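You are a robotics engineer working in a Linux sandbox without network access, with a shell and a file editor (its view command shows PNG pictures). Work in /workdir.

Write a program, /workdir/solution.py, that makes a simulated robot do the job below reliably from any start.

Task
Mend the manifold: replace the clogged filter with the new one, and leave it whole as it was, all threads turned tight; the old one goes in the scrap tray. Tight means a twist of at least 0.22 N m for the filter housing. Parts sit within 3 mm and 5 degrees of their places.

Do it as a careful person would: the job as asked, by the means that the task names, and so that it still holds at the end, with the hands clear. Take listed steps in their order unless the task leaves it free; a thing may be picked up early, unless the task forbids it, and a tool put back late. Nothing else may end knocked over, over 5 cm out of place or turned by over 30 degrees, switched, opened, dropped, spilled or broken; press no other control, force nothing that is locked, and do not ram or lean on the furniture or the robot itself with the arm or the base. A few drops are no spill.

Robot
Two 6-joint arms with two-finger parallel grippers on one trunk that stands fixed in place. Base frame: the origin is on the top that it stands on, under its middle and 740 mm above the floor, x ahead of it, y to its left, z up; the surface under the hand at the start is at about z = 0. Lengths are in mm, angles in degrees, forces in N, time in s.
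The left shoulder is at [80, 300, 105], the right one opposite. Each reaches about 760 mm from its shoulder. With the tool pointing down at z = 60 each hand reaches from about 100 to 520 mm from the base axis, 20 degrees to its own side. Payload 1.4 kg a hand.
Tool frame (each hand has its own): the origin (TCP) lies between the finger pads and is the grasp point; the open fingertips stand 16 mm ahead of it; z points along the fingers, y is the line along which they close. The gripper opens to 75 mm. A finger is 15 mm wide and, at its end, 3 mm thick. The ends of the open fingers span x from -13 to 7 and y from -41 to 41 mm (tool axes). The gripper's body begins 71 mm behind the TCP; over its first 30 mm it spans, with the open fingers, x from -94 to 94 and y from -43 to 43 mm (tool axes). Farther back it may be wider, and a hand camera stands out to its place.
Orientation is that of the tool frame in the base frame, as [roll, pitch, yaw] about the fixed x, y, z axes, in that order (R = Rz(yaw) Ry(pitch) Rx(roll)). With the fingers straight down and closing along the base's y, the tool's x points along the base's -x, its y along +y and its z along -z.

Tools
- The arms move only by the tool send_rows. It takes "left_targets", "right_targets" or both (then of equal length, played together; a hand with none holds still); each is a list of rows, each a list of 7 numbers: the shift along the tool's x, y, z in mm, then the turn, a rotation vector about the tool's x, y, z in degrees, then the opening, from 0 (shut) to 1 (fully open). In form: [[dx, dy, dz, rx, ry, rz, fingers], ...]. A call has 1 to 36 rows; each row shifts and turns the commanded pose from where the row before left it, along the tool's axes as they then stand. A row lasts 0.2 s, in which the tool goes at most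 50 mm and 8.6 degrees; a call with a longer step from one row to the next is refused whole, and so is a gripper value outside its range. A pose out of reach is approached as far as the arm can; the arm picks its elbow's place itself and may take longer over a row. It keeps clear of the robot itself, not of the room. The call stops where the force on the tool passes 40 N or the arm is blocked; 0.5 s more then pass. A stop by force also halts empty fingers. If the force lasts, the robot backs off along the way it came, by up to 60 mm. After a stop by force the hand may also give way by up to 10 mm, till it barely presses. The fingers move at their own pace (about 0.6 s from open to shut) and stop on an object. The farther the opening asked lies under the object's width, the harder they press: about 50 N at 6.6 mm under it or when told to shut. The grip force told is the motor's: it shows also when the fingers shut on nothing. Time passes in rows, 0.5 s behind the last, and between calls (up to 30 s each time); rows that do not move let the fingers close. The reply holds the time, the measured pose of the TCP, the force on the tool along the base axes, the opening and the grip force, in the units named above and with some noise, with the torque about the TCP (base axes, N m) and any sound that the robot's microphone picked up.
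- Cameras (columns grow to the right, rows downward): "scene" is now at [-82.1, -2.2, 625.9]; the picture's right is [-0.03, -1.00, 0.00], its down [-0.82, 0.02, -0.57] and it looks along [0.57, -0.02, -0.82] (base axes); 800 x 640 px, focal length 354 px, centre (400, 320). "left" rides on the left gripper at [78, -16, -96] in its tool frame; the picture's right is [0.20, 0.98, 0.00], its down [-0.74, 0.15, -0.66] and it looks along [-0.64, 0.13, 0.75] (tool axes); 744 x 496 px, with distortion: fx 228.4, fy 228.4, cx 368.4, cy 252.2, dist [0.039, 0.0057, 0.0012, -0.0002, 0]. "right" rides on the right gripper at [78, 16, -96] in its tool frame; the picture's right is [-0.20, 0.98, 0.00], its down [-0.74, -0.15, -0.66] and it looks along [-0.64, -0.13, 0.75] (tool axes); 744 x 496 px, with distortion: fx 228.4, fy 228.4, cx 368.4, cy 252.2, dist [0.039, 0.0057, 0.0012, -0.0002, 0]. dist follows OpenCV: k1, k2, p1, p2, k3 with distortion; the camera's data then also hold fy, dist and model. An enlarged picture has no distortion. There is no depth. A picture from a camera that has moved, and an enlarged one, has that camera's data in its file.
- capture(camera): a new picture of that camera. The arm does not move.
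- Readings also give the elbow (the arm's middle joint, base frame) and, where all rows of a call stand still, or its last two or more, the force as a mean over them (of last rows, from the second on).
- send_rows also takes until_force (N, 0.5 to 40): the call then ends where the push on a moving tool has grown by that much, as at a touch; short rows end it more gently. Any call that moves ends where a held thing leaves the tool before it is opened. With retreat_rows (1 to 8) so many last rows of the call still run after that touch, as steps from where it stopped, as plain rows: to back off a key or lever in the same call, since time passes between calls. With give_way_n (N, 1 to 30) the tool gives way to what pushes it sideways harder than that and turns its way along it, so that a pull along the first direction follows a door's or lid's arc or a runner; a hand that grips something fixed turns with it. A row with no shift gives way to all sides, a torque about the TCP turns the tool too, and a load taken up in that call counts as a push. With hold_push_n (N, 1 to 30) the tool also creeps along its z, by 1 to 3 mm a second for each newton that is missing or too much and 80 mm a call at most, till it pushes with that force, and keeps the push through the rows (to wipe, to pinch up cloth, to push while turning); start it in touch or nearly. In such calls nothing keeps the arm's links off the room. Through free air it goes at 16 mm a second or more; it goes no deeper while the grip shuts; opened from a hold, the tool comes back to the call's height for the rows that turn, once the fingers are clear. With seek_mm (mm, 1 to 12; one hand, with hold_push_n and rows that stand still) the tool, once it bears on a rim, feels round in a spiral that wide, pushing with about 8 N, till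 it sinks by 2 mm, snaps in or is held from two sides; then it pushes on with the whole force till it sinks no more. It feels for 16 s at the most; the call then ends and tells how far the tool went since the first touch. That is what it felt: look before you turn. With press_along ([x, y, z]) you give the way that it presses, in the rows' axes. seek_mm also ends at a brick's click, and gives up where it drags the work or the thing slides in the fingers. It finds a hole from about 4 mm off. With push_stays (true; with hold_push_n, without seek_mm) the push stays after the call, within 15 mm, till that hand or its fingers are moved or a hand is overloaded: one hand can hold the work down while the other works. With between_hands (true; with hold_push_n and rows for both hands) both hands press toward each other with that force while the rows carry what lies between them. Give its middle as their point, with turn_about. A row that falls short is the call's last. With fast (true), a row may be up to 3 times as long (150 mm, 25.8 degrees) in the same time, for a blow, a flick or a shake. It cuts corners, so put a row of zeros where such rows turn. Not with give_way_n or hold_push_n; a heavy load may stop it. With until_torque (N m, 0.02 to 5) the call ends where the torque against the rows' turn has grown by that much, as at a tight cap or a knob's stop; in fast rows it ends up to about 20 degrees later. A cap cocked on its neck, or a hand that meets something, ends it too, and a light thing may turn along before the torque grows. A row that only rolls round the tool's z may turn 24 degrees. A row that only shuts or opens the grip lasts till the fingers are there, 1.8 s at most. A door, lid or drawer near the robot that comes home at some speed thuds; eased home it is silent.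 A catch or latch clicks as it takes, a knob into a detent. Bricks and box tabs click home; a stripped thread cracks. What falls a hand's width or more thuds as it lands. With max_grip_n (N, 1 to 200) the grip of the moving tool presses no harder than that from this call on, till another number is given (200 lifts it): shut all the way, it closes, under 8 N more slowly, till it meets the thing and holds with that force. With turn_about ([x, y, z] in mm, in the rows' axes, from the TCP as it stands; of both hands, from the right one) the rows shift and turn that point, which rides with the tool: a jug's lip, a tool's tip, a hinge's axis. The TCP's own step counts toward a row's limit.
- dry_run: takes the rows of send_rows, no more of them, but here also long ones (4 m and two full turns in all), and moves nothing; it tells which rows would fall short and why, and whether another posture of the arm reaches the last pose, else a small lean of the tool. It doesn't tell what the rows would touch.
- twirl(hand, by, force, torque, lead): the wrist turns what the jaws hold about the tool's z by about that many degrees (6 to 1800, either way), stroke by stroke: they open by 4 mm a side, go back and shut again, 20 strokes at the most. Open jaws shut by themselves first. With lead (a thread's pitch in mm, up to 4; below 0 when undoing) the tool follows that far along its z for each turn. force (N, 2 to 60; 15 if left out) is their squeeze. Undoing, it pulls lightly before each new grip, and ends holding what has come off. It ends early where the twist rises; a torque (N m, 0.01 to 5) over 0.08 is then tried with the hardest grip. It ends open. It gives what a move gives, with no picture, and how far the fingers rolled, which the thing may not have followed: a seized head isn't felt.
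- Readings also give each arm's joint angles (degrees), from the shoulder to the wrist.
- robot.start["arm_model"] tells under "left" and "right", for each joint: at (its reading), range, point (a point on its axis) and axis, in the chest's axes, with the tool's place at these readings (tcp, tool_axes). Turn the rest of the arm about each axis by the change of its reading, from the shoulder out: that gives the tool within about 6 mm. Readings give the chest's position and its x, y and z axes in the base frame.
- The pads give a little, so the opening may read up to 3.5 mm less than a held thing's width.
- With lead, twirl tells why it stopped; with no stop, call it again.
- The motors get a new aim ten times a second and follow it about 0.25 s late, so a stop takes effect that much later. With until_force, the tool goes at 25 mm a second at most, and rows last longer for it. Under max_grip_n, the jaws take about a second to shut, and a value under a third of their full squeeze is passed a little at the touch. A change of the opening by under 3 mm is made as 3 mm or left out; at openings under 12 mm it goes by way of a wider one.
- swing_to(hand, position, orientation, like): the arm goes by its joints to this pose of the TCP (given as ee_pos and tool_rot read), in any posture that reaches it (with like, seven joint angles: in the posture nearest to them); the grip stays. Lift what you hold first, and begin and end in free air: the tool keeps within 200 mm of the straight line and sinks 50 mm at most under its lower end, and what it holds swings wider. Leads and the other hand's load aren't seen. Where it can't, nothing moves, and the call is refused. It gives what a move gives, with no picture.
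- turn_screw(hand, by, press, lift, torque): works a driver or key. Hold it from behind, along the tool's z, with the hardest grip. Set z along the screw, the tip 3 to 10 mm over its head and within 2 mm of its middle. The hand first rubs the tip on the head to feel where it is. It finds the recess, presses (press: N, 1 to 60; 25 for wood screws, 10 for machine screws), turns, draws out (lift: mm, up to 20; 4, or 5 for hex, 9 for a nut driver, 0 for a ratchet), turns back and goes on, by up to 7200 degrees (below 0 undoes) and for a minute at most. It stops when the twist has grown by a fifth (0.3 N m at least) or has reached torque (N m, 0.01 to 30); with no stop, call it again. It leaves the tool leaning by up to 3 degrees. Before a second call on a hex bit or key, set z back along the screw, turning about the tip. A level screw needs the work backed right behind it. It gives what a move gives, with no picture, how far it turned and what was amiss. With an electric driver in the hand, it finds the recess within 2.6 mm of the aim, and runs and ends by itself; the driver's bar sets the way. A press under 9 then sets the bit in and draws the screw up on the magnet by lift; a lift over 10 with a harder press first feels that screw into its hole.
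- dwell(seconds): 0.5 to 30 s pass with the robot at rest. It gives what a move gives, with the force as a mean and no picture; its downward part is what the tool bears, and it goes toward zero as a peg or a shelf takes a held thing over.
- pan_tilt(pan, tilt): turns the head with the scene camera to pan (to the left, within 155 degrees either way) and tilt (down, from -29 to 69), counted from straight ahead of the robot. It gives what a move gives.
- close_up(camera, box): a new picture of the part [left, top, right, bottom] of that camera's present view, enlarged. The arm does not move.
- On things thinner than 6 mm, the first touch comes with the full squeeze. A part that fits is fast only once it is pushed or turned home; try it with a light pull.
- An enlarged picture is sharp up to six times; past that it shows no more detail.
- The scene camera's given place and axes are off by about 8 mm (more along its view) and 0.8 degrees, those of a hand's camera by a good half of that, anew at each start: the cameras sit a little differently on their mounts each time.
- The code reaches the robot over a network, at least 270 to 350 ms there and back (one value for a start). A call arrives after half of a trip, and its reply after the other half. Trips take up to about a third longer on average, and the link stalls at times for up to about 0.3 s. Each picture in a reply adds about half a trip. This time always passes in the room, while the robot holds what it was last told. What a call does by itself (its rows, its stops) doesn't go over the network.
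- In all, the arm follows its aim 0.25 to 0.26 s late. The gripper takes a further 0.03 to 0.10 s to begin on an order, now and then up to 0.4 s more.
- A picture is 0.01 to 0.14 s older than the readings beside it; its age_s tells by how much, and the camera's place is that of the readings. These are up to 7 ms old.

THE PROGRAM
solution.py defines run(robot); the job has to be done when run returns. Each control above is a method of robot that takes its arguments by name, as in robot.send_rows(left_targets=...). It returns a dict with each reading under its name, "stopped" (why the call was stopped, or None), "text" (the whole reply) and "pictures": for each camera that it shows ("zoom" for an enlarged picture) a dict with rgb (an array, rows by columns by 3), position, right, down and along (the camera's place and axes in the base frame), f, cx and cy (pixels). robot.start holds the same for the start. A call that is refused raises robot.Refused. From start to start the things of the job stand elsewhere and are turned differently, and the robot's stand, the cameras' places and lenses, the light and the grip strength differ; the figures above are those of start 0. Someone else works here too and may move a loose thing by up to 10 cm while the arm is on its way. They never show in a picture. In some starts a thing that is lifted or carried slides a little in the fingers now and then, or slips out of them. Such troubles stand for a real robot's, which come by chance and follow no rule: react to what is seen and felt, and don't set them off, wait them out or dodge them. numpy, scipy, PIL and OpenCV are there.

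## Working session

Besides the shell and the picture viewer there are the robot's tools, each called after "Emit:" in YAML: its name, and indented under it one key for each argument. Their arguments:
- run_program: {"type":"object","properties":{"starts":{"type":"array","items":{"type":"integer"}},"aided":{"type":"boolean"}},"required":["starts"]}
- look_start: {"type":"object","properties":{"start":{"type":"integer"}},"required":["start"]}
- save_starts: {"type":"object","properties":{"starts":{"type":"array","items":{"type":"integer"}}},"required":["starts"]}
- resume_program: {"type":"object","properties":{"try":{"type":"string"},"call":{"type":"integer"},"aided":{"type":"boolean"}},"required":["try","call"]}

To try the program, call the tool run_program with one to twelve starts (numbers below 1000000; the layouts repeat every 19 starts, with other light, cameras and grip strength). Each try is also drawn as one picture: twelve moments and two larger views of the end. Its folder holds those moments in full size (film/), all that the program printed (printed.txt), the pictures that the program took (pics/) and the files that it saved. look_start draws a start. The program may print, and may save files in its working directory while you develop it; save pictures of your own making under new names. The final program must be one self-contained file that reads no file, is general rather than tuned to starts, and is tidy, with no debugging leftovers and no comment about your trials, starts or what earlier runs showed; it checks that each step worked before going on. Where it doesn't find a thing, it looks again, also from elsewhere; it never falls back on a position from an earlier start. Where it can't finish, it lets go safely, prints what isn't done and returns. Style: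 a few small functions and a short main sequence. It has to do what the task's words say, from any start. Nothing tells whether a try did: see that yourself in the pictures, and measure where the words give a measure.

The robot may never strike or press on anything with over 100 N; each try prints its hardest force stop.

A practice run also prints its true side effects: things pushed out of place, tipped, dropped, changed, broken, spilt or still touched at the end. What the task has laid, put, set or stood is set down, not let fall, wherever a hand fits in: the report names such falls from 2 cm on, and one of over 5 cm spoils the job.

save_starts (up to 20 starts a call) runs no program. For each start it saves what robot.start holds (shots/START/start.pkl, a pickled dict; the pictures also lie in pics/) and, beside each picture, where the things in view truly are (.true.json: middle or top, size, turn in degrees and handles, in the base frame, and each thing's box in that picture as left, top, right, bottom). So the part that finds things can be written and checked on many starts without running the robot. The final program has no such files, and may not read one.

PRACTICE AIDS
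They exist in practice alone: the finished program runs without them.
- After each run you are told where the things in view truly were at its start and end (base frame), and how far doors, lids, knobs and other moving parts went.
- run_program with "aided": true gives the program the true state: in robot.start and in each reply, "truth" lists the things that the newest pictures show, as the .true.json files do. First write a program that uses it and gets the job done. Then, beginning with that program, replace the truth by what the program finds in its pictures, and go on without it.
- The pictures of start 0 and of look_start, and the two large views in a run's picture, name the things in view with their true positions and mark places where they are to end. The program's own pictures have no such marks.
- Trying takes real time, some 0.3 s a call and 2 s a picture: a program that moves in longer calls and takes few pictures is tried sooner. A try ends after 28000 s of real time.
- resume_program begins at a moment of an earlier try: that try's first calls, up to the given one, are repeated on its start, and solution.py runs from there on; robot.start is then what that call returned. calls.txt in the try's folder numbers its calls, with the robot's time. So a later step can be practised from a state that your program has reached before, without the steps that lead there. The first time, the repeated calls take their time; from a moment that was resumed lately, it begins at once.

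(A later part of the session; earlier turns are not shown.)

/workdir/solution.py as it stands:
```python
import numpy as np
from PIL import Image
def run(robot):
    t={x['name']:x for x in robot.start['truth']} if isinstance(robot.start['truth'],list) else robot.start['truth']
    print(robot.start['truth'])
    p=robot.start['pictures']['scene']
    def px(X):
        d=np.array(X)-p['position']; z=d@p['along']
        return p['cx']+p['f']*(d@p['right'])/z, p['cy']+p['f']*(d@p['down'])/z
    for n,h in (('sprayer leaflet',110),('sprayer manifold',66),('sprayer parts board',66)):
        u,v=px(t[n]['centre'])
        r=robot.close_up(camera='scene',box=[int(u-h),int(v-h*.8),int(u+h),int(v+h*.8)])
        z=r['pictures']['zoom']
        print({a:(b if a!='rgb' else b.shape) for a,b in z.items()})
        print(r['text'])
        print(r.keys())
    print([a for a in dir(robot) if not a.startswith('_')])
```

Emit:
run_program:
  starts: [13]
  aided: true

```text
start 13: the program ran to its end; ended at 2 s after 3 calls; force stops 0; side effects: none; picture: runs/002_start13/film.png
truly, at the start (base frame, mm): sprayer manifold middle [327.0, -41.0, 61.0], turned -66.0 degrees; new filter middle [362.0, -258.0, 44.0], turned -49.0 degrees; filter housing middle [327.0, -41.0, 104.0], turned -66.0 degrees; scrap tray inside top [340.0, 256.0, 4.0], turned -79.0 degrees; scrap tray middle [340.0, 256.0, 15.0], turned -79.0 degrees; sprayer parts board middle [325.0, -274.0, 12.0], turned -101.0 degrees; sprayer leaflet middle [590.0, 45.0, 133.0], turned -88.0 degrees
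truly, at the end (base frame, mm): sprayer manifold middle [327.0, -41.0, 61.0], turned -66.0 degrees; new filter middle [362.0, -258.0, 44.0], turned -49.0 degrees; filter housing middle [327.0, -41.0, 104.0], turned -66.0 degrees; scrap tray inside top [340.0, 256.0, 4.0], turned -79.0 degrees; scrap tray middle [340.0, 256.0, 15.0], turned -79.0 degrees; sprayer parts board middle [325.0, -274.0, 12.0], turned -101.0 degrees; sprayer leaflet middle [590.0, 45.0, 133.0], turned -88.0 degrees
[{'name': 'sprayer manifold', 'centre': [327.0, -41.0, 61.0], 'size': [160.0, 120.0, 121.0], 'yaw': -66.0, 'tilt': 0, 'foot_top_z': [0.0, 121.0]}, {'name': 'new filter', 'centre': [362.0, -258.0, 44.0], 'size': [27.0, 27.0, 70.0], 'yaw': -49.0, 'tilt': 0, 'foot_top_z': [9.0, 79.0]}, {'name': 'filter housing', 'centre': [327.0, -41.0, 104.0], 'size': [50.0, 48.0, 104.0], 'yaw': -66.0, 'tilt': 0, 'foot_top_z': [52.0, 156.0]}, {'name': 'scrap tray inside', 'top': [340.0, 256.0, 4.0], 'size': [140.0, 110.0], 'yaw': -79.0}, {'name': 'scrap tray', 'centre': [340.0, 256.0, 15.0], 'size': [150.0, 120.0, 30.0], 'yaw': -79.0, 'tilt': 0, 'foot_top_z': [0.0, 30.0]}, {'name': 'sprayer parts board', 'centre': [325.0, -274.0, 12.0], 'size': [190.0, 200.0, 23.0], 'yaw': -101.0, 'tilt': 0, 'foot_top_z': [0.0, 23.0]}, {'name': 'sprayer leaflet', 'centre': [590.0, 45.0, 133.0], 'size': [420.0, 193.0, 265.0], 'yaw': -88.0, 'tilt': 0, 'foot_top_z': [0.0, 265.0]}]
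{'position': array([-80.9,   3.1, 627.2]), 'right': array([ 0.0393, -0.9992,  0.    ]), 'down': array([-0.8098, -0.0318, -0.5858]), 'along': array([ 0.5854,  0.023 , -0.8104]), 'f': 1228.6, 'cx': 425.5, 'cy': 716.4, 'age_s': 0.102, 'rgb': (640, 800, 3)}
3.64 times; it has an f, cx and cy of its own
dict_keys(['stopped', 'text', '3.64 times; it has an f, cx and cy of its own', 'truth', 'pictures'])
{'position': array([-80.9,   3.1, 627.2]), 'right': array([ 0.0393, -0.9992,  0.    ]), 'down': array([-0.8098, -0.0318, -0.5858]), 'along': array([ 0.5854,  0.023 , -0.8104]), 'f': 2039.9, 'cx': 224.9, 'cy': 314.0, 'age_s': 0.113, 'rgb': (640, 800, 3)}
6.04 times; it has an f, cx and cy of its own
dict_keys(['stopped', 'text', '6.04 times; it has an f, cx and cy of its own', 'truth', 'pictures'])
{'position': array([-80.9,   3.1, 627.2]), 'right': array([ 0.0393, -0.9992,  0.    ]), 'down': array([-0.8098, -0.0318, -0.5858]), 'along': array([ 0.5854,  0.023 , -0.8104]), 'f': 2039.9, 'cx': -415.1, 'cy': 211.3, 'age_s': 0.114, 'rgb': (640, 800, 3)}
6.04 times; it has an f, cx and cy of its own
dict_keys(['stopped', 'text', '6.04 times; it has an f, cx and cy of its own', 'truth', 'pictures'])
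['Refused', 'start']
```

```bash
cd /workdir && ls -R runs/002_start13 && cat runs/002_start13/calls.txt; python3 -c "
from PIL import Image
import glob
fs=sorted(glob.glob('runs/002_start13/pics/*zoom*.png'))
print(fs)
W=Image.new('RGB',(1600,1280))
for i,f in enumerate(fs): W.paste(Image.open(f),((i%2)*800,(i//2)*640))
W.save('tmp/a.jpg',quality=92)
"
```

```text
runs/002_start13:
calls.txt
film
film.png
pics
printed.txt
solution.py

runs/002_start13/film:
00_0s.png
01_0s.png
02_0s.png
03_0s.png
04_0s.png
05_0s.png
06_2s.png
07_2s.png
08_2s.png
09_2s.png
10_2s.png
11_2s.png

runs/002_start13/pics:
000_left.json
000_left.png
000_right.json
000_right.png
000_scene.json
000_scene.png
001_zoom.json
001_zoom.png
002_zoom.json
002_zoom.png
003_zoom.json
003_zoom.png
1 0.2 s close_up
2 0.8 s close_up
3 1.4 s close_up
['runs/002_start13/pics/001_zoom.png', 'runs/002_start13/pics/002_zoom.png', 'runs/002_start13/pics/003_zoom.png']
```

View /workdir/tmp/a.jpg

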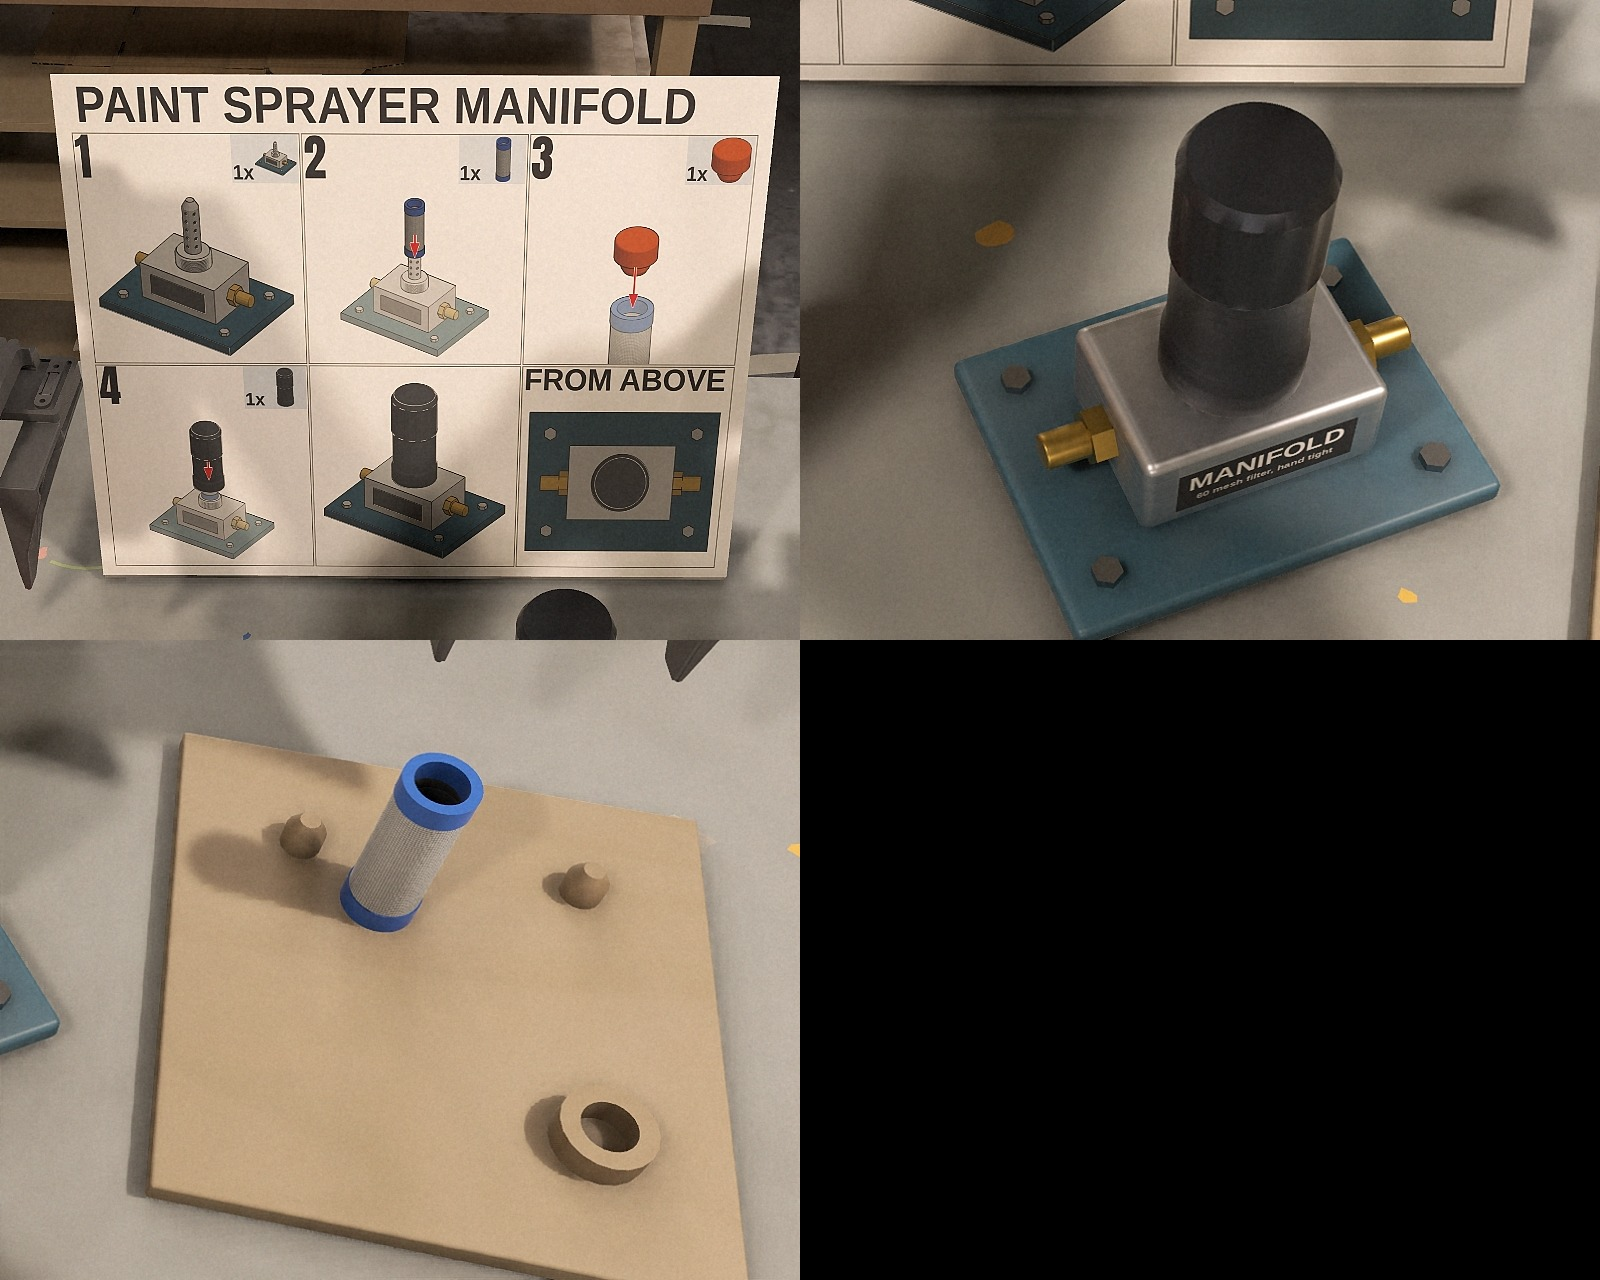

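```bash
cd /workdir
cat > kin.py <<'E'
import numpy as np, pickle
from scipy.spatial.transform import Rotation as Rot
from scipy.optimize import least_squares
S=pickle.load(open('/workdir/shots/0/start.pkl','rb'))
M=S['arm_model']; CH=np.array(S['chest position'])
J=[0,1,3,4,5,6]
def fk(hand,q,pts=False):
    m=M[hand]; R=np.eye(3); t=np.zeros(3); P=[]
    for i,j in enumerate(J):
        a=np.array(m['axis'][j]); a/=np.linalg.norm(a); p=np.array(m['point'][j])
        P.append(R@p+t+CH)
        r=Rot.from_rotvec(a*np.radians(q[i]-m['at'][j])).as_matrix()
        t=t+R@(p-r@p); R=R@r
    out=(R@np.array(m['tcp'])+t+CH, R@np.array(m['tool_axes']).T)
    return out+(P,) if pts else out
def ik(hand,p,R,q0=None):
    m=M[hand]; lo,hi=np.array(m['range'])[J].T
    q0=np.array(m['at'])[J] if q0 is None else q0
    def f(q):
        a,b=fk(hand,q); return np.r_[a-p,200*Rot.from_matrix(b@R.T).as_rotvec()]
    r=least_squares(f,q0)
    return r.x, np.linalg.norm(r.fun), np.minimum(r.x-lo,hi-r.x).min()
def tool(az,tilt,roll=0):
    return (Rot.from_euler('z',az,degrees=True)*Rot.from_euler('y',180-tilt,degrees=True)*Rot.from_euler('z',roll,degrees=True)).as_matrix()
if __name__=='__main__':
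    print(np.array(M['right']['tool_axes']), Rot.from_euler('xyz',S['right_tool_rot'],degrees=True).as_matrix().round(4))
    print(tool(0,30).round(2))
    for tilt in (-45,-30,0,10,20,30,40,50):
        print('tilt',tilt)
        for z in (20,70,100,120,145,200,240,270):
            row=[]
            for r in (130,170,210,250,290,330,390,440,480,540):
                q,e,mg=ik('right',np.array([60+r,-300,z]),tool(0,tilt))
                row.append('%5.0f'%mg if e<1 else '    x')
            print('  z',z,'\t',''.join(row))
E
python3 kin.py
python3 - <<'E'
import json,numpy as np
for s in range(19):
    t={x['name']:x for x in json.load(open(f'/workdir/shots/{s}/pics/000_scene.true.json'))['things']}
    def pol(n,y):
        d=np.array(t[n]['centre'][:2])-[60,y]; return '%4.0f@%4.0f'%(np.hypot(*d),np.degrees(np.arctan2(d[1],d[0])))
    print(s,'manifold L',pol('sprayer manifold',300),'R',pol('sprayer manifold',-300),'filter R',pol('new filter',-300),'tray L',pol('scrap tray',300),'R',pol('scrap tray',-300))
E
```

```text
[[-0.9999 -0.0025  0.0123]
 [-0.0023  0.9999  0.0149]
 [-0.0123  0.0149 -0.9998]] [[-0.9999 -0.0016 -0.0122]
 [-0.0017  0.9999  0.0157]
 [ 0.0122  0.0157 -0.9998]]
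[[-0.87  0.    0.5 ]
 [ 0.    1.    0.  ]
 [-0.5   0.   -0.87]]
tilt -45
  z 20 	    11    6    0   -7  -16  -34    x    x    x    x
  z 70 	     0   -4   -9  -15  -24    x    x    x    x    x
  z 100 	    -6  -10  -14  -21  -30    x    x    x    x    x
  z 120 	   -10  -14  -18  -25  -35    x    x    x    x    x
  z 145 	   -16  -19  -23  -30  -41    x    x    x    x    x
  z 200 	   -28  -31  -35  -43    x    x    x    x    x    x
  z 240 	   -37  -40  -45  -57    x    x    x    x    x    x
  z 270 	   -44  -48  -54    x    x    x    x    x    x    x
tilt -30
  z 20 	    19   16   12    7    1   -8    x    x    x    x
  z 70 	     8    5    2   -2   -9  -18    x    x    x    x
  z 100 	     1   -1   -4   -8  -15  -26    x    x    x    x
  z 120 	    -4   -6   -8  -13  -19  -32    x    x    x    x
  z 145 	   -10  -11  -14  -18  -25    x    x    x    x    x
  z 200 	   -22  -24  -26  -32  -44    x    x    x    x    x
  z 240 	   -32  -33  -37  -45    x    x    x    x    x    x
  z 270 	   -39  -41  -46    x    x    x    x    x    x    x
tilt 0
  z 20 	    31   37   37   36   34   31   23   12    x    x
  z 70 	    21   24   25   25   23   20   13   -1    x    x
  z 100 	    14   17   18   18   17   14    5    x    x    x
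  z 120 	     9   12   14   14   12    9    0    x    x    x
  z 145 	     4    7    8    8    6    3   -8    x    x    x
  z 200 	    -8   -6   -5   -5   -7  -12    x    x    x    x
  z 240 	   -17  -15  -14  -16  -19  -33    x    x    x    x
  z 270 	   -24  -22  -23  -25  -34    x    x    x    x    x
tilt 10
  z 20 	    25   32   39   46   46   43   38   31   22    x
  z 70 	    25   30   33   34   34   32   28   20    9    x
  z 100 	    18   23   26   27   27   26   21   13    x    x
  z 120 	    14   18   21   23   23   21   16    7    x    x
  z 145 	     9   13   16   17   17   16   10   -2    x    x
  z 200 	    -2    1    3    4    4    2   -7    x    x    x
  z 240 	   -11   -8   -6   -5   -7  -10    x    x    x    x
  z 270 	   -17  -15  -13  -14  -16  -26    x    x    x    x
tilt 20
  z 20 	    20   24   31   38   46   55   53   48   42   27
  z 70 	    28   35   40   44   45   45   42   37   31    x
  z 100 	    22   29   33   36   38   38   36   31   24    x
  z 120 	    18   24   29   32   33   33   31   26   19    x
  z 145 	    13   19   23   26   28   28   25   20   10    x
  z 200 	     3    8   12   14   15   15   11    2    x    x
  z 240 	    -4   -0    3    5    5    4   -2    x    x    x
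  z 270 	   -10   -7   -4   -3   -3   -5    x    x    x    x
tilt 30
  z 20 	    14   17   22   29   36   44   59   64   60   51
  z 70 	    26   28   32   38   45   52   57   54   50   40
  z 100 	    25   34   39   44   49   50   50   47   43   32
  z 120 	    22   30   36   41   44   46   45   43   39   26
  z 145 	    18   25   31   36   39   40   40   37   33   15
  z 200 	     9   15   20   24   26   28   27   23   16    x
  z 240 	     2    8   12   15   17   18   16   10    x    x
  z 270 	    -3    2    6    8   10   10    7    x    x    x
tilt 40
  z 20 	    10   10   14   19   26   34   47   59   70   71
  z 70 	    18   22   24   29   35   42   54   66   67   61
  z 100 	    22   29   31   35   41   47   59   64   61   54
  z 120 	    24   34   36   40   45   51   60   59   57   50
  z 145 	    22   31   39   45   50   53   54   53   51   44
  z 200 	    15   22   29   34   38   40   42   41   38   27
  z 240 	     9   16   21   26   29   31   32   31   26    x
  z 270 	     4   10   15   20   23   24   25   22   15    x
tilt 50
  z 20 	    -8    4    5   10   16   23   36   48   58   76
  z 70 	     3   16   17   20   25   31   43   54   64   80
  z 100 	     9   20   23   26   31   36   47   58   68   74
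  z 120 	    12   23   28   31   35   40   51   62   71   70
  z 145 	    16   25   34   37   40   46   56   66   69   64
  z 200 	    21   29   37   44   49   53   57   57   56   51
  z 240 	    16   24   30   36   41   45   48   48   47   40
  z 270 	    12   19   25   31   35   38   41   41   39   29
0 manifold L  441@ -63 R  288@  46 filter R  236@  17 tray L  248@ -27 R  537@  66
1 manifold L  346@ -49 R  405@  56 filter R  254@  27 tray L  200@   5 R  650@  72
2 manifold L  346@ -37 R  481@  55 filter R  233@   9 tray L  252@   7 R  677@  68
3 manifold L  422@ -51 R  381@  46 filter R  283@  13 tray L  217@  -9 R  604@  69
4 manifold L  339@ -52 R  395@  58 filter R  174@   3 tray L  202@ -16 R  577@  70
5 manifold L  376@ -76 R  254@  68 filter R  233@   0 tray L  254@ -38 R  487@  66
6 manifold L  387@ -49 R  401@  50 filter R  240@  11 tray L  323@ -10 R  629@  60
7 manifold L  298@ -65 R  354@  69 filter R  257@  36 tray L  192@  18 R  684@  74
8 manifold L  336@ -68 R  316@  66 filter R  369@   8 tray L  323@ -13 R  612@  59
9 manifold L  326@ -53 R  392@  60 filter R  340@  12 tray L  267@  -1 R  652@  66
10 manifold L  377@ -47 R  412@  52 filter R  284@   9 tray L  292@  -8 R  628@  63
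11 manifold L  355@ -59 R  348@  58 filter R  252@  -3 tray L  283@ -20 R  570@  62
12 manifold L  360@ -59 R  344@  58 filter R  384@  12 tray L  285@  -8 R  628@  63
13 manifold L  433@ -52 R  372@  44 filter R  305@   8 tray L  283@  -9 R  623@  63
14 manifold L  324@ -54 R  386@  61 filter R  270@  12 tray L  182@ -18 R  571@  72
15 manifold L  406@ -71 R  255@  58 filter R  254@  -6 tray L  290@ -18 R  579@  62
16 manifold L  350@ -53 R  386@  57 filter R  322@  14 tray L  196@ -20 R  563@  71
17 manifold L  384@ -56 R  357@  53 filter R  304@  20 tray L  184@ -29 R  536@  73
18 manifold L  308@ -61 R  364@  65 filter R  207@  23 tray L  203@   3 R  643@  72
```

```bash
cd /workdir
cat > dev0.py <<'E'
import numpy as np, pickle
from scipy.spatial.transform import Rotation as Rot
np.set_printoptions(precision=1,suppress=True,linewidth=200)
def tool(az,tilt,roll=0):
    return (Rot.from_euler('z',az,degrees=True)*Rot.from_euler('y',180-tilt,degrees=True)*Rot.from_euler('z',roll,degrees=True)).as_matrix()
def rv(R): return Rot.from_matrix(R).as_rotvec(degrees=True)
def rm(v): return Rot.from_rotvec(np.array(v,float),degrees=True).as_matrix()
class Hand:
    def __init__(s,robot,name):
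        s.robot,s.name=robot,name
        s.base=np.array([60.,300 if name=='left' else -300,0])
        r=robot.start if name+'_ee_pos' in robot.start else robot.dwell(seconds=0.5)
        s.read(r); s.cp,s.cR=s.p.copy(),s.R.copy(); s.g=s.w/75 if s.ff<1 else 0
    def read(s,r):
        n=s.name; s.last=r
        s.p=np.array(r[n+'_ee_pos']); s.R=Rot.from_euler('xyz',r[n+'_tool_rot'],degrees=True).as_matrix()
        s.F=np.array(r[n+'_force']); s.M=np.array(r[n+'_moment']); s.w=r[n+'_gripper_width']; s.ff=r[n+'_finger_force']; s.q=np.array(r[n+'_joint angles'])
    def show(s,tag=''):
        known=('left_','right_','time','chest','head')
        extra=[l for l in s.last['text'].split('\n') if not l.startswith(known)]
        print(f"{tag} t={s.last['time']} p={s.p} dp={s.p-s.cp} dR={rv(s.R@s.cR.T)} F={s.F} M={[float(m) for m in s.M]} w={s.w} ff={s.ff} stop={s.last['stopped']} {extra}")
    def az(s,p): d=np.array(p)-s.base; return np.degrees(np.arctan2(d[1],d[0]))
    def go(s,p=None,R=None,g=None,step=30,turn=8,hold=0,tag='',**kw):
        p=s.cp if p is None else np.array(p,float); R=s.cR if R is None else R
        if g is not None: s.g=g
        w=rv(s.cR.T@R); n=max(1,int(np.ceil(max(np.linalg.norm(p-s.cp)/step,np.linalg.norm(w)/turn))))
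        rows=[[*((s.cR@rm(w*i/n)).T@(p-s.cp)/n),*(w/n),s.g] for i in range(n)]+[[0]*6+[s.g]]*hold
        rows=[[float(v) for v in r] for r in rows]
        for i in range(0,len(rows),36):
            s.read(s.robot.send_rows(**{s.name+'_targets':rows[i:i+36]},**kw))
        s.cp,s.cR=p,R; s.show(tag)
def truth(r): return {x['name']:x for x in r['truth']}
def tshow(r,skip=('scrap','sprayer')):
    for x in r['truth']:
        if not x['name'].startswith(skip): print('     T',x)
def px(p,X):
    d=np.array(X)-p['position']; z=d@p['along']
    return p['cx']+p['f']*(d@p['right'])/z, p['cy']+p['f']*(d@p['down'])/z
def zoom(robot,X,h=66):
    u,v=px(robot.start['pictures']['scene'] if 'scene' in robot.start['pictures'] else SC[0],X)
    return robot.close_up(camera='scene',box=[int(u-h),int(v-h*.8),int(u+h),int(v+h*.8)])
SC=[]
E
cat > e1.py <<'E'
def run(robot):
    T=truth(robot.start); h=Hand(robot,'right')
    m=np.array(T['sprayer manifold']['centre'])*[1,1,0]
    for i in range(3): h.go(tag='still')
    print(h.last.keys(), h.last['pictures'].keys())
    az=h.az(m); u=np.array([np.cos(np.radians(az)),np.sin(np.radians(az)),0])
    h.go([340,-280,220],tool(0,30),tag='up')
    for i in range(2): h.go(tag='still')
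    h.go(m-u*40+[0,0,210],tool(az,30),tag='pre')
    for i in range(2): h.go(tag='still')
    r=robot.capture(camera='right'); print(r['text'])
    for ax in range(3):
        for d in (1,1,1,1,1,1,-1,-1,-1,-1,-1,-1,-1,-1,-1,-1,-1,-1,2,2,2):
            h.go(h.cp+np.eye(3)[ax]*d,tag=f'ax{ax} {d}')
    h.go(m+[0,0,135],tag='at',step=15)
    robot.capture(camera='right'); zoom(robot,m+[0,0,110])
E
cat dev0.py e1.py > solution.py
```

```text
(no output)
```

Emit:
run_program:
  starts: [13]
  aided: true

```text
start 13: the program ran to its end; ended at 81 s after 76 calls; force stops 0; side effects: none; picture: runs/003_start13/film.png
truly, at the start (base frame, mm): sprayer manifold middle [327.0, -41.0, 61.0], turned -66.0 degrees; new filter middle [362.0, -258.0, 44.0], turned -49.0 degrees; filter housing middle [327.0, -41.0, 104.0], turned -66.0 degrees; scrap tray inside top [340.0, 256.0, 4.0], turned -79.0 degrees; scrap tray middle [340.0, 256.0, 15.0], turned -79.0 degrees; sprayer parts board middle [325.0, -274.0, 12.0], turned -101.0 degrees; sprayer leaflet middle [590.0, 45.0, 133.0], turned -88.0 degrees
truly, at the end (base frame, mm): sprayer manifold middle [327.0, -41.0, 61.0], turned -66.0 degrees; new filter middle [362.0, -258.0, 44.0], turned -49.0 degrees; filter housing middle [327.0, -41.0, 104.0], turned -66.0 degrees; scrap tray inside top [340.0, 256.0, 4.0], turned -79.0 degrees; scrap tray middle [340.0, 256.0, 15.0], turned -79.0 degrees; sprayer parts board middle [325.0, -274.0, 12.0], turned -101.0 degrees; sprayer leaflet middle [590.0, 45.0, 133.0], turned -88.0 degrees
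0.0]"]
ax2 -1 t=67.6 p=[298.8 -70.5 213.7] dp=[ 0.5 -1.6  2.7] dR=[ 0.2 -0.4 -0. ] F=[0.3 0.1 1.2] M=[0.0, 0.01, 0.02] w=74.9 ff=0.0 stop=None ["right joints allow a turn about the tool's z of: [120.0, -120.0]"]
ax2 -1 t=68.7 p=[298.9 -70.5 212.3] dp=[ 0.6 -1.6  2.3] dR=[ 0.1 -0.3 -0.1] F=[0.8 1.7 1.7] M=[-0.02, 0.02, 0.02] w=74.9 ff=0.0 stop=None ["right joints allow a turn about the tool's z of: [120.0, -120.0]"]
ax2 -1 t=69.8 p=[298.6 -70.1 211.3] dp=[ 0.3 -1.2  2.3] dR=[ 0.1 -0.3 -0.1] F=[0.5 0.6 1.2] M=[-0.05, 0.0, -0.01] w=74.9 ff=0.0 stop=None ["right joints allow a turn about the tool's z of: [120.0, -120.0]"]
ax2 -1 t=70.8 p=[298.4 -69.8 208.4] dp=[ 0.1 -0.9  0.4] dR=[-0.1 -0.1 -0. ] F=[ 0.2 -1.1 -0.9] M=[-0.06, 0.0, 0.01] w=74.9 ff=0.1 stop=None ["right joints allow a turn about the tool's z of: [120.0, -120.0]"]
ax2 -1 t=71.9 p=[298.9 -69.7 208.3] dp=[ 0.6 -0.8  1.3] dR=[ 0.  -0.3 -0. ] F=[-0.5  0.4  2.2] M=[-0.01, 0.02, 0.0] w=74.9 ff=0.0 stop=None ["right joints allow a turn about the tool's z of: [120.0, -120.0]"]
ax2 -1 t=72.9 p=[298.5 -69.7 207.7] dp=[ 0.2 -0.8  1.7] dR=[-0.1 -0.2 -0. ] F=[ 1.4 -0.3  1.2] M=[0.0, -0.03, 0.01] w=74.9 ff=0.0 stop=None ["right joints allow a turn about the tool's z of: [120.0, -120.0]"]
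ax2 -1 t=74.0 p=[299.  -69.3 205.5] dp=[ 0.7 -0.4  0.5] dR=[-0.1 -0.2 -0. ] F=[2.2 0.3 2. ] M=[-0.04, 0.02, 0.03] w=74.9 ff=0.1 stop=None ["right joints allow a turn about the tool's z of: [120.0, -120.0]"]
ax2 -1 t=75.0 p=[298.6 -69.9 203.5] dp=[ 0.3 -1.  -0.5] dR=[-0.1  0.  -0.1] F=[ 0.9 -0.4  0.3] M=[-0.03, 0.0, -0.01] w=74.9 ff=0.2 stop=None ["right joints allow a turn about the tool's z of: [120.0, -120.0]"]
ax2 2 t=76.0 p=[298.9 -70.1 203.5] dp=[ 0.6 -1.2 -2.5] dR=[-0.1  0.  -0.1] F=[-0.8  0.  -1. ] M=[0.01, 0.01, 0.01] w=74.9 ff=0.1 stop=None ["right joints allow a turn about the tool's z of: [120.0, -120.0]"]
ax2 2 t=77.0 p=[298.7 -70.2 203.7] dp=[ 0.4 -1.3 -4.3] dR=[-0.2  0.1 -0.1] F=[-1.4 -0.8 -1.1] M=[0.0, -0.04, -0.04] w=74.9 ff=0.0 stop=None ["right joints allow a turn about the tool's z of: [120.0, -120.0]"]
ax2 2 t=78.1 p=[298.9 -69.9 206.7] dp=[ 0.6 -1.  -3.3] dR=[ 0.  -0.1 -0.1] F=[-0.9 -0.4 -0.6] M=[0.05, -0.01, 0.01] w=74.9 ff=0.1 stop=None ["right joints allow a turn about the tool's z of: [120.0, -120.0]"]
at t=80.1 p=[328.7 -42.7 141.1] dp=[ 1.7 -1.7  6.1] dR=[ 0.6 -0.7 -0.2] F=[0.5 0.2 0.5] M=[-0.05, 0.05, -0.03] w=74.9 ff=0.1 stop=None ["right joints allow a turn about the tool's z of: [120.0, -120.0]"]
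```

```bash
cd /workdir && sed -e 's/ w=7.*//; s/ M=.*//' runs/003_start13/printed.txt | cut -c1-420 | head -62; ls runs/003_start13/pics
cat > mont.py <<'E'
import sys
from PIL import Image
# usage: mont.py cols scale files...
c=int(sys.argv[1]); s=float(sys.argv[2]); ims=[Image.open(f).convert('RGB') for f in sys.argv[3:]]
w=int(max(i.width for i in ims)*s); h=int(max(i.height for i in ims)*s)
W=Image.new('RGB',(w*c,h*((len(ims)+c-1)//c)))
for k,i in enumerate(ims): W.paste(i.resize((int(i.width*s),int(i.height*s)),Image.LANCZOS),((k%c)*w,(k//c)*h))
W.save('/workdir/tmp/a.jpg',quality=92)
E
python3 mont.py 2 1 $(ls runs/003_start13/pics/*.png | tail -3)
```

```text
still t=1.0 p=[ 397.3 -295.1  119.4] dp=[ 0.1  0.3 -0.1] dR=[-0.  -0.   0.1] F=[-0.1  0.6 -0.7]
still t=2.1 p=[ 397.3 -295.1  119.4] dp=[ 0.1  0.3 -0.1] dR=[-0.  -0.   0.1] F=[-1.1 -1.   0. ]
still t=3.1 p=[ 397.3 -295.1  119.4] dp=[ 0.1  0.3 -0.1] dR=[-0.  -0.   0.1] F=[-0.1 -0.5  0.2]
dict_keys(['stopped', 'text', 'time', 'left_ee_pos', 'left_tool_rot', 'left_force', 'left_mean force', 'left_moment', 'left_gripper_width', 'left_finger_force', 'left_joint angles', 'left_elbow', 'right_ee_pos', 'right_tool_rot', 'right_force', 'right_mean force', 'right_moment', 'right_gripper_width', 'right_finger_force', 'right_joint angles', 'right_elbow', "right joints allow a turn about the tool's z of", 'chest
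up t=4.7 p=[ 341.4 -281.5  220.4] dp=[ 1.4 -1.5  0.4] dR=[0.2 0.4 0.1] F=[ 1.2 -1.2  1.1]
still t=5.7 p=[ 341.2 -280.6  220. ] dp=[ 1.2 -0.6  0. ] dR=[0.3 0.4 0.1] F=[0.8 0.1 0.7]
still t=6.8 p=[ 341.2 -280.6  220. ] dp=[ 1.2 -0.6  0. ] dR=[0.3 0.4 0.1] F=[ 0.5 -0.4  0.9]
pre t=9.2 p=[296.8 -69.4 209.5] dp=[-1.5 -0.5 -0.5] dR=[-0.3  0.  -0.8] F=[-1.7 -2.4 -1.9]
still t=10.2 p=[296.7 -69.3 209.5] dp=[-1.6 -0.4 -0.5] dR=[-0.3  0.  -0.8] F=[-0.1 -2.3 -0.9]
still t=11.4 p=[296.7 -69.2 209.6] dp=[-1.6 -0.3 -0.4] dR=[-0.3  0.  -0.8] F=[-0.3 -2.  -0.8]
taken
ax0 1 t=13.0 p=[297.2 -69.7 209.7] dp=[-2.1 -0.8 -0.3] dR=[-0.3  0.  -0.5] F=[-1.3 -0.8 -1.3]
ax0 1 t=14.0 p=[297.9 -70.2 209.8] dp=[-2.4 -1.3 -0.2] dR=[-0.3  0.  -0.4] F=[-0.2 -0.3 -0.4]
ax0 1 t=15.0 p=[298.5 -70.2 209.3] dp=[-2.8 -1.3 -0.7] dR=[-0.3  0.  -0.3] F=[-2.4 -1.6 -2.7]
ax0 1 t=16.1 p=[299.1 -70.6 209.3] dp=[-3.2 -1.7 -0.7] dR=[-0.3  0.  -0.2] F=[-1.1 -1.1 -1.1]
ax0 1 t=17.1 p=[301.  -70.6 210. ] dp=[-2.3 -1.7  0. ] dR=[-0.2 -0.  -0.3] F=[-1.9 -0.7 -1.2]
ax0 1 t=18.1 p=[301.1 -70.6 210. ] dp=[-3.2 -1.7  0. ] dR=[-0.2 -0.  -0.3] F=[-0.7 -0.7 -1.6]
ax0 -1 t=19.2 p=[301.  -70.5 210.1] dp=[-2.3 -1.6  0.1] dR=[-0.2 -0.  -0.3] F=[-0.9 -0.1  0.1]
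ax0 -1 t=20.3 p=[300.9 -70.3 210.2] dp=[-1.4 -1.4  0.2] dR=[-0.2 -0.  -0.3] F=[-0.2  0.5 -0.2]
ax0 -1 t=21.3 p=[300.5 -69.7 210.2] dp=[-0.8 -0.8  0.2] dR=[-0.2 -0.  -0.2] F=[0.5 0.2 0.8]
ax0 -1 t=22.4 p=[300.5 -69.8 210.2] dp=[ 0.2 -0.9  0.2] dR=[-0.2 -0.  -0.2] F=[0.4 0.  1. ]
ax0 -1 t=23.4 p=[299.9 -69.1 210.1] dp=[ 0.6 -0.2  0.1] dR=[-0.2 -0.  -0.1] F=[0.9 0.6 1.3]
ax0 -1 t=24.4 p=[299.7 -69.1 210. ] dp=[ 1.4 -0.2  0. ] dR=[-0.2 -0.  -0.1] F=[ 1.3 -0.2  0.9]
ax0 -1 t=25.4 p=[299.5 -69.2 209.7] dp=[ 2.2 -0.3 -0.3] dR=[-0.2 -0.  -0. ] F=[2.3 0.9 1.6]
ax0 -1 t=26.5 p=[298.4 -68.4 208.8] dp=[ 2.1  0.5 -1.2] dR=[-0.3  0.2  0. ] F=[1.2 1.3 1.8]
ax0 -1 t=27.5 p=[296.9 -69.  208.6] dp=[ 1.6 -0.1 -1.4] dR=[-0.3  0.2  0. ] F=[0.8 0.8 1.7]
ax0 -1 t=28.5 p=[296.4 -68.9 209. ] dp=[ 2.1 -0.  -1. ] dR=[-0.2  0.1  0. ] F=[1.1 2.  1.8]
ax0 -1 t=29.7 p=[295.  -67.9 208.8] dp=[ 1.7  1.  -1.2] dR=[-0.1  0.1  0.1] F=[0.4 0.5 1.5]
ax0 -1 t=30.8 p=[294.4 -68.1 208.7] dp=[ 2.1  0.8 -1.3] dR=[-0.1  0.3  0.1] F=[2.4 1.9 1. ]
ax0 2 t=31.9 p=[294.8 -68.6 208.6] dp=[ 0.5  0.3 -1.4] dR=[-0.1  0.3  0.1] F=[0.7 0.2 1.5]
ax0 2 t=32.9 p=[295.4 -68.9 208.5] dp=[-0.9 -0.  -1.5] dR=[-0.1  0.3 -0.1] F=[-0.4  0.8 -0.5]
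ax0 2 t=33.9 p=[296.1 -69.4 208.6] dp=[-2.2 -0.5 -1.4] dR=[-0.1  0.2 -0.1] F=[-0.2  0.8  0.4]
ax1 1 t=35.0 p=[296.  -69.3 208.6] dp=[-2.3 -1.4 -1.4] dR=[-0.1  0.2 -0.1] F=[-0.1 -1.3 -1.4]
ax1 1 t=36.1 p=[296.2 -69.  208.7] dp=[-2.1 -2.1 -1.3] dR=[-0.1  0.2 -0.1] F=[-1.4 -1.  -0.9]
ax1 1 t=37.1 p=[295.6 -68.1 208.5] dp=[-2.7 -2.2 -1.5] dR=[-0.1  0.1 -0. ] F=[-0.3 -1.2 -0.5]
ax1 1 t=38.2 p=[295.7 -67.7 208.1] dp=[-2.6 -2.8 -1.9] dR=[-0.1  0.2  0.1] F=[-1.6 -2.8 -2.7]
ax1 1 t=39.2 p=[295.3 -67.4 208.5] dp=[-3.  -3.5 -1.5] dR=[-0.1  0.2  0.1] F=[-0.6 -1.9 -1. ]
ax1 1 t=40.2 p=[296.  -66.7 208.6] dp=[-2.3 -3.8 -1.4] dR=[-0.1  0.2  0.1] F=[-1.4 -2.3 -2.2]
ax1 -1 t=41.3 p=[296.  -66.8 208.7] dp=[-2.3 -2.9 -1.3] dR=[-0.1  0.2  0.1] F=[-0.5 -0.7 -1.4]
ax1 -1 t=42.4 p=[296.3 -67.1 208.8] dp=[-2.  -2.2 -1.2] dR=[-0.1  0.2  0. ] F=[ 0.4 -0.3 -0.4]
ax1 -1 t=43.4 p=[296.6 -67.1 208.8] dp=[-1.7 -1.2 -1.2] dR=[-0.1  0.2  0. ] F=[-0.4 -0.7 -2.4]
ax1 -1 t=44.4 p=[296.6 -67.1 208.9] dp=[-1.7 -0.2 -1.1] dR=[-0.1  0.2  0. ] F=[-0.3 -0.5 -1.6]
ax1 -1 t=45.5 p=[296.7 -67.3 208.9] dp=[-1.6  0.6 -1.1] dR=[-0.   0.1 -0.1] F=[ 0.4  0.8 -0.2]
ax1 -1 t=46.5 p=[297.  -67.6 208.9] dp=[-1.3  1.3 -1.1] dR=[-0.   0.1 -0.2] F=[0.9 1.3 0.8]
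ax1 -1 t=47.5 p=[297.5 -68.4 208.8] dp=[-0.8  1.5 -1.2] dR=[-0.   0.1 -0.1] F=[-0.3  1.4  0.8]
ax1 -1 t=48.5 p=[297.4 -68.5 208.9] dp=[-0.9  2.4 -1.1] dR=[-0.   0.1 -0.1] F=[0.4 0.9 1.2]
ax1 -1 t=49.6 p=[297.8 -69.6 209.1] dp=[-0.5  2.3 -0.9] dR=[-0.1  0.1 -0.2] F=[1.6 1.9 2.1]
ax1 -1 t=50.6 p=[298.7 -70.9 209.2] dp=[ 0.4  2.  -0.8] dR=[-0.1  0.  -0.3] F=[0.4 1.7 1.3]
ax1 -1 t=51.6 p=[299.  -72.4 209.2] dp=[ 0.7  1.5 -0.8] dR=[-0.2 -0.  -0.3] F=[0.4 0.9 1. ]
ax1 -1 t=52.7 p=[297.8 -73.5 209.4] dp=[-0.5  1.4 -0.6] dR=[-0.1 -0.1 -0.3] F=[0.8 1.  2. ]
ax1 2 t=53.7 p=[297.7 -73.3 209.3] dp=[-0.6 -0.4 -0.7] dR=[-0.1 -0.1 -0.3] F=[ 0.2 -0.3  0.2]
ax1 2 t=54.7 p=[297.7 -72.8 209.3] dp=[-0.6 -1.9 -0.7] dR=[-0.1 -0.1 -0.2] F=[-0.3 -0.2 -0.5]
ax1 2 t=55.8 p=[297.1 -72.3 209.3] dp=[-1.2 -3.4 -0.7] dR=[-0.1 -0.1 -0.1] F=[-0.8  0.1 -0.7]
ax2 1 t=56.8 p=[297.3 -72.1 209.6] dp=[-1.  -3.2 -1.4] dR=[-0.1 -0.1 -0.1] F=[-0.8 -1.8 -1.5]
ax2 1 t=57.9 p=[297.5 -71.8 210. ] dp=[-0.8 -2.9 -2. ] dR=[-0.1 -0.2 -0. ] F=[-0.6 -1.8 -1.2]
ax2 1 t=58.9 p=[298.6 -70.7 211.9] dp=[ 0.3 -1.8 -1.1] dR=[ 0.1 -0.3 -0. ] F=[-1.5 -1.8 -2.2]
ax2 1 t=60.0 p=[298.5 -70.7 212.6] dp=[ 0.2 -1.8 -1.4] dR=[ 0.1 -0.3 -0. ] F=[-0.8 -1.3 -1.4]
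ax2 1 t=61.2 p=[298.6 -70.5 214.8] dp=[ 0.3 -1.6 -0.2] dR=[ 0.2 -0.5 -0. ] F=[-1.2 -0.3 -1.8]
ax2 1 t=62.3 p=[298.3 -70.5 214.8] dp=[ 0.  -1.6 -1.2] dR=[ 0.2 -0.4 -0. ] F=[-0.5 -1.6 -1.1]
ax2 -1 t=63.3 p=[298.3 -70.4 214.9] dp=[ 0.  -1.5 -0.1] dR=[ 0.2 -0.4 -0. ] F=[-1.4 -1.5 -1.4]
ax2 -1 t=64.5 p=[298.3 -70.3 214.8] dp=[ 0.  -1.4  0.8] dR=[ 0.2 -0.4 -0. ] F=[ 0.4 -0.2  0.4]
ax2 -1 t=65.5 p=[298.3 -70.3 214.7] dp=[ 0.  -1.4  1.7] dR=[ 0.2 -0.4 -0. ] F=[ 0.2 -0.1 -2.1]
000_left.json
000_left.png
000_right.json
000_right.png
000_scene.json
000_scene.png
012_right.json
012_right.png
090_right.json
090_right.png
091_zoom.json
091_zoom.png
```

View /workdir/tmp/a.jpg

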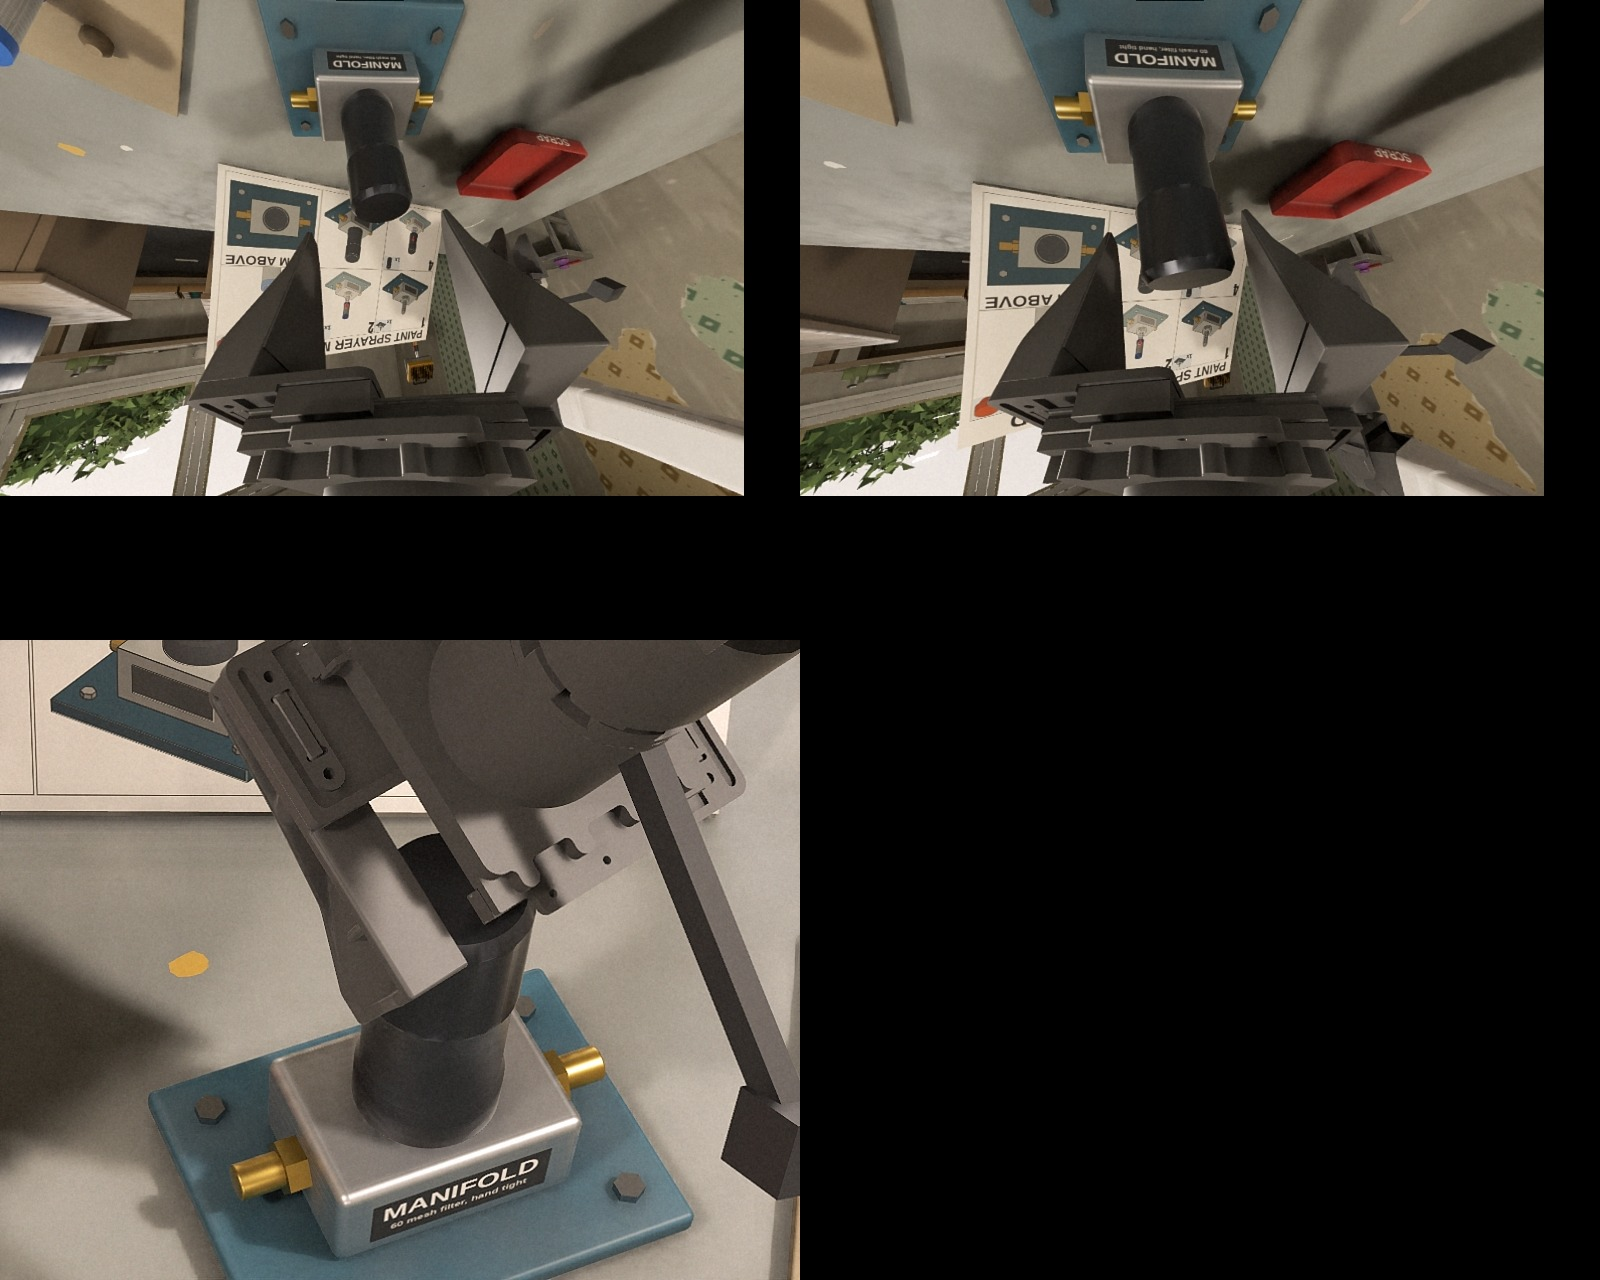

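```bash
cd /workdir
python3 - <<'E'
from kin import *
for tilt in (10,15,20,30):
  for r in (250,300,350,400,480):
    row=[]
    q=None
    for az in range(0,91,15):
        q,e,mg=ik('right',np.array([60+r,-300,138]),tool(az,tilt),q)
        row.append('%5.0f'%mg if e<1 else '    x')
    print(tilt,r,''.join(row))
E
sed -i "s/known=('left_','right_','time','chest','head')/known=('left_','right_','time','chest','head','right joints','left joints')/" dev0.py
cat > e2.py <<'E'
def run(robot):
    T=truth(robot.start); h=Hand(robot,'right')
    m=np.array(T['sprayer manifold']['centre'])*[1,1,0]
    az=h.az(m); u=np.array([np.cos(np.radians(az)),np.sin(np.radians(az)),0])
    h.go([340,-280,220],tool(0,30),tag='up')
    h.go(m+[0,0,200],tool(az,30),tag='pre')
    h.go(m+[0,0,133],tool(az-40,20),tag='at',step=15)
    for k in range(9):
        h.go(g=0,tag='grip',max_grip_n=200)
        h.go(R=tool(az,20),tag='turn')
        tshow(h.last,('scrap','sprayer','new'))
        h.go(R=tool(az+40,20),tag='turn')
        h.go(h.cp+[0,0,12],tag='pull')
        tshow(h.last,('scrap','sprayer','new'))
        h.go(h.cp-[0,0,12],tag='back')
        h.go(g=1,tag='open')
        h.go(R=tool(az-40,20),tag='back')
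        tshow(zoom(robot,m+[0,0,110]),('scrap','sprayer','new'))
E
cat dev0.py e2.py > solution.py
```

```text
10 250    19   18   17   16   14   11    9
10 300    18   18   17   16   14   11    9
10 350    16   16   15   13   11    9    6
10 400    10   10    9    8    6    3    1
10 480     x    x    x    x    x    x    x
15 250    23   23   21   19   16   12    8
15 300    24   23   22   19   16   12    8
15 350    22   22   20   18   14   10    6
15 400    18   18   16   13    9    5    0
15 480     x    x    x    x    x    x    x
20 250    28   27   25   22   17   12    7
20 300    29   29   26   23   18   13    7
20 350    29   28   26   22   17   11    5
20 400    26   25   23   18   13    6   -1
20 480    13   12    8    1    x    x    x
30 250    37   36   33   27   20   12    4
30 300    41   40   36   30   22   13    4
30 350    42   41   37   31   22   12    2
30 400    41   40   36   29   20    9   -3
30 480    34   33   28   20    7    x    x
```

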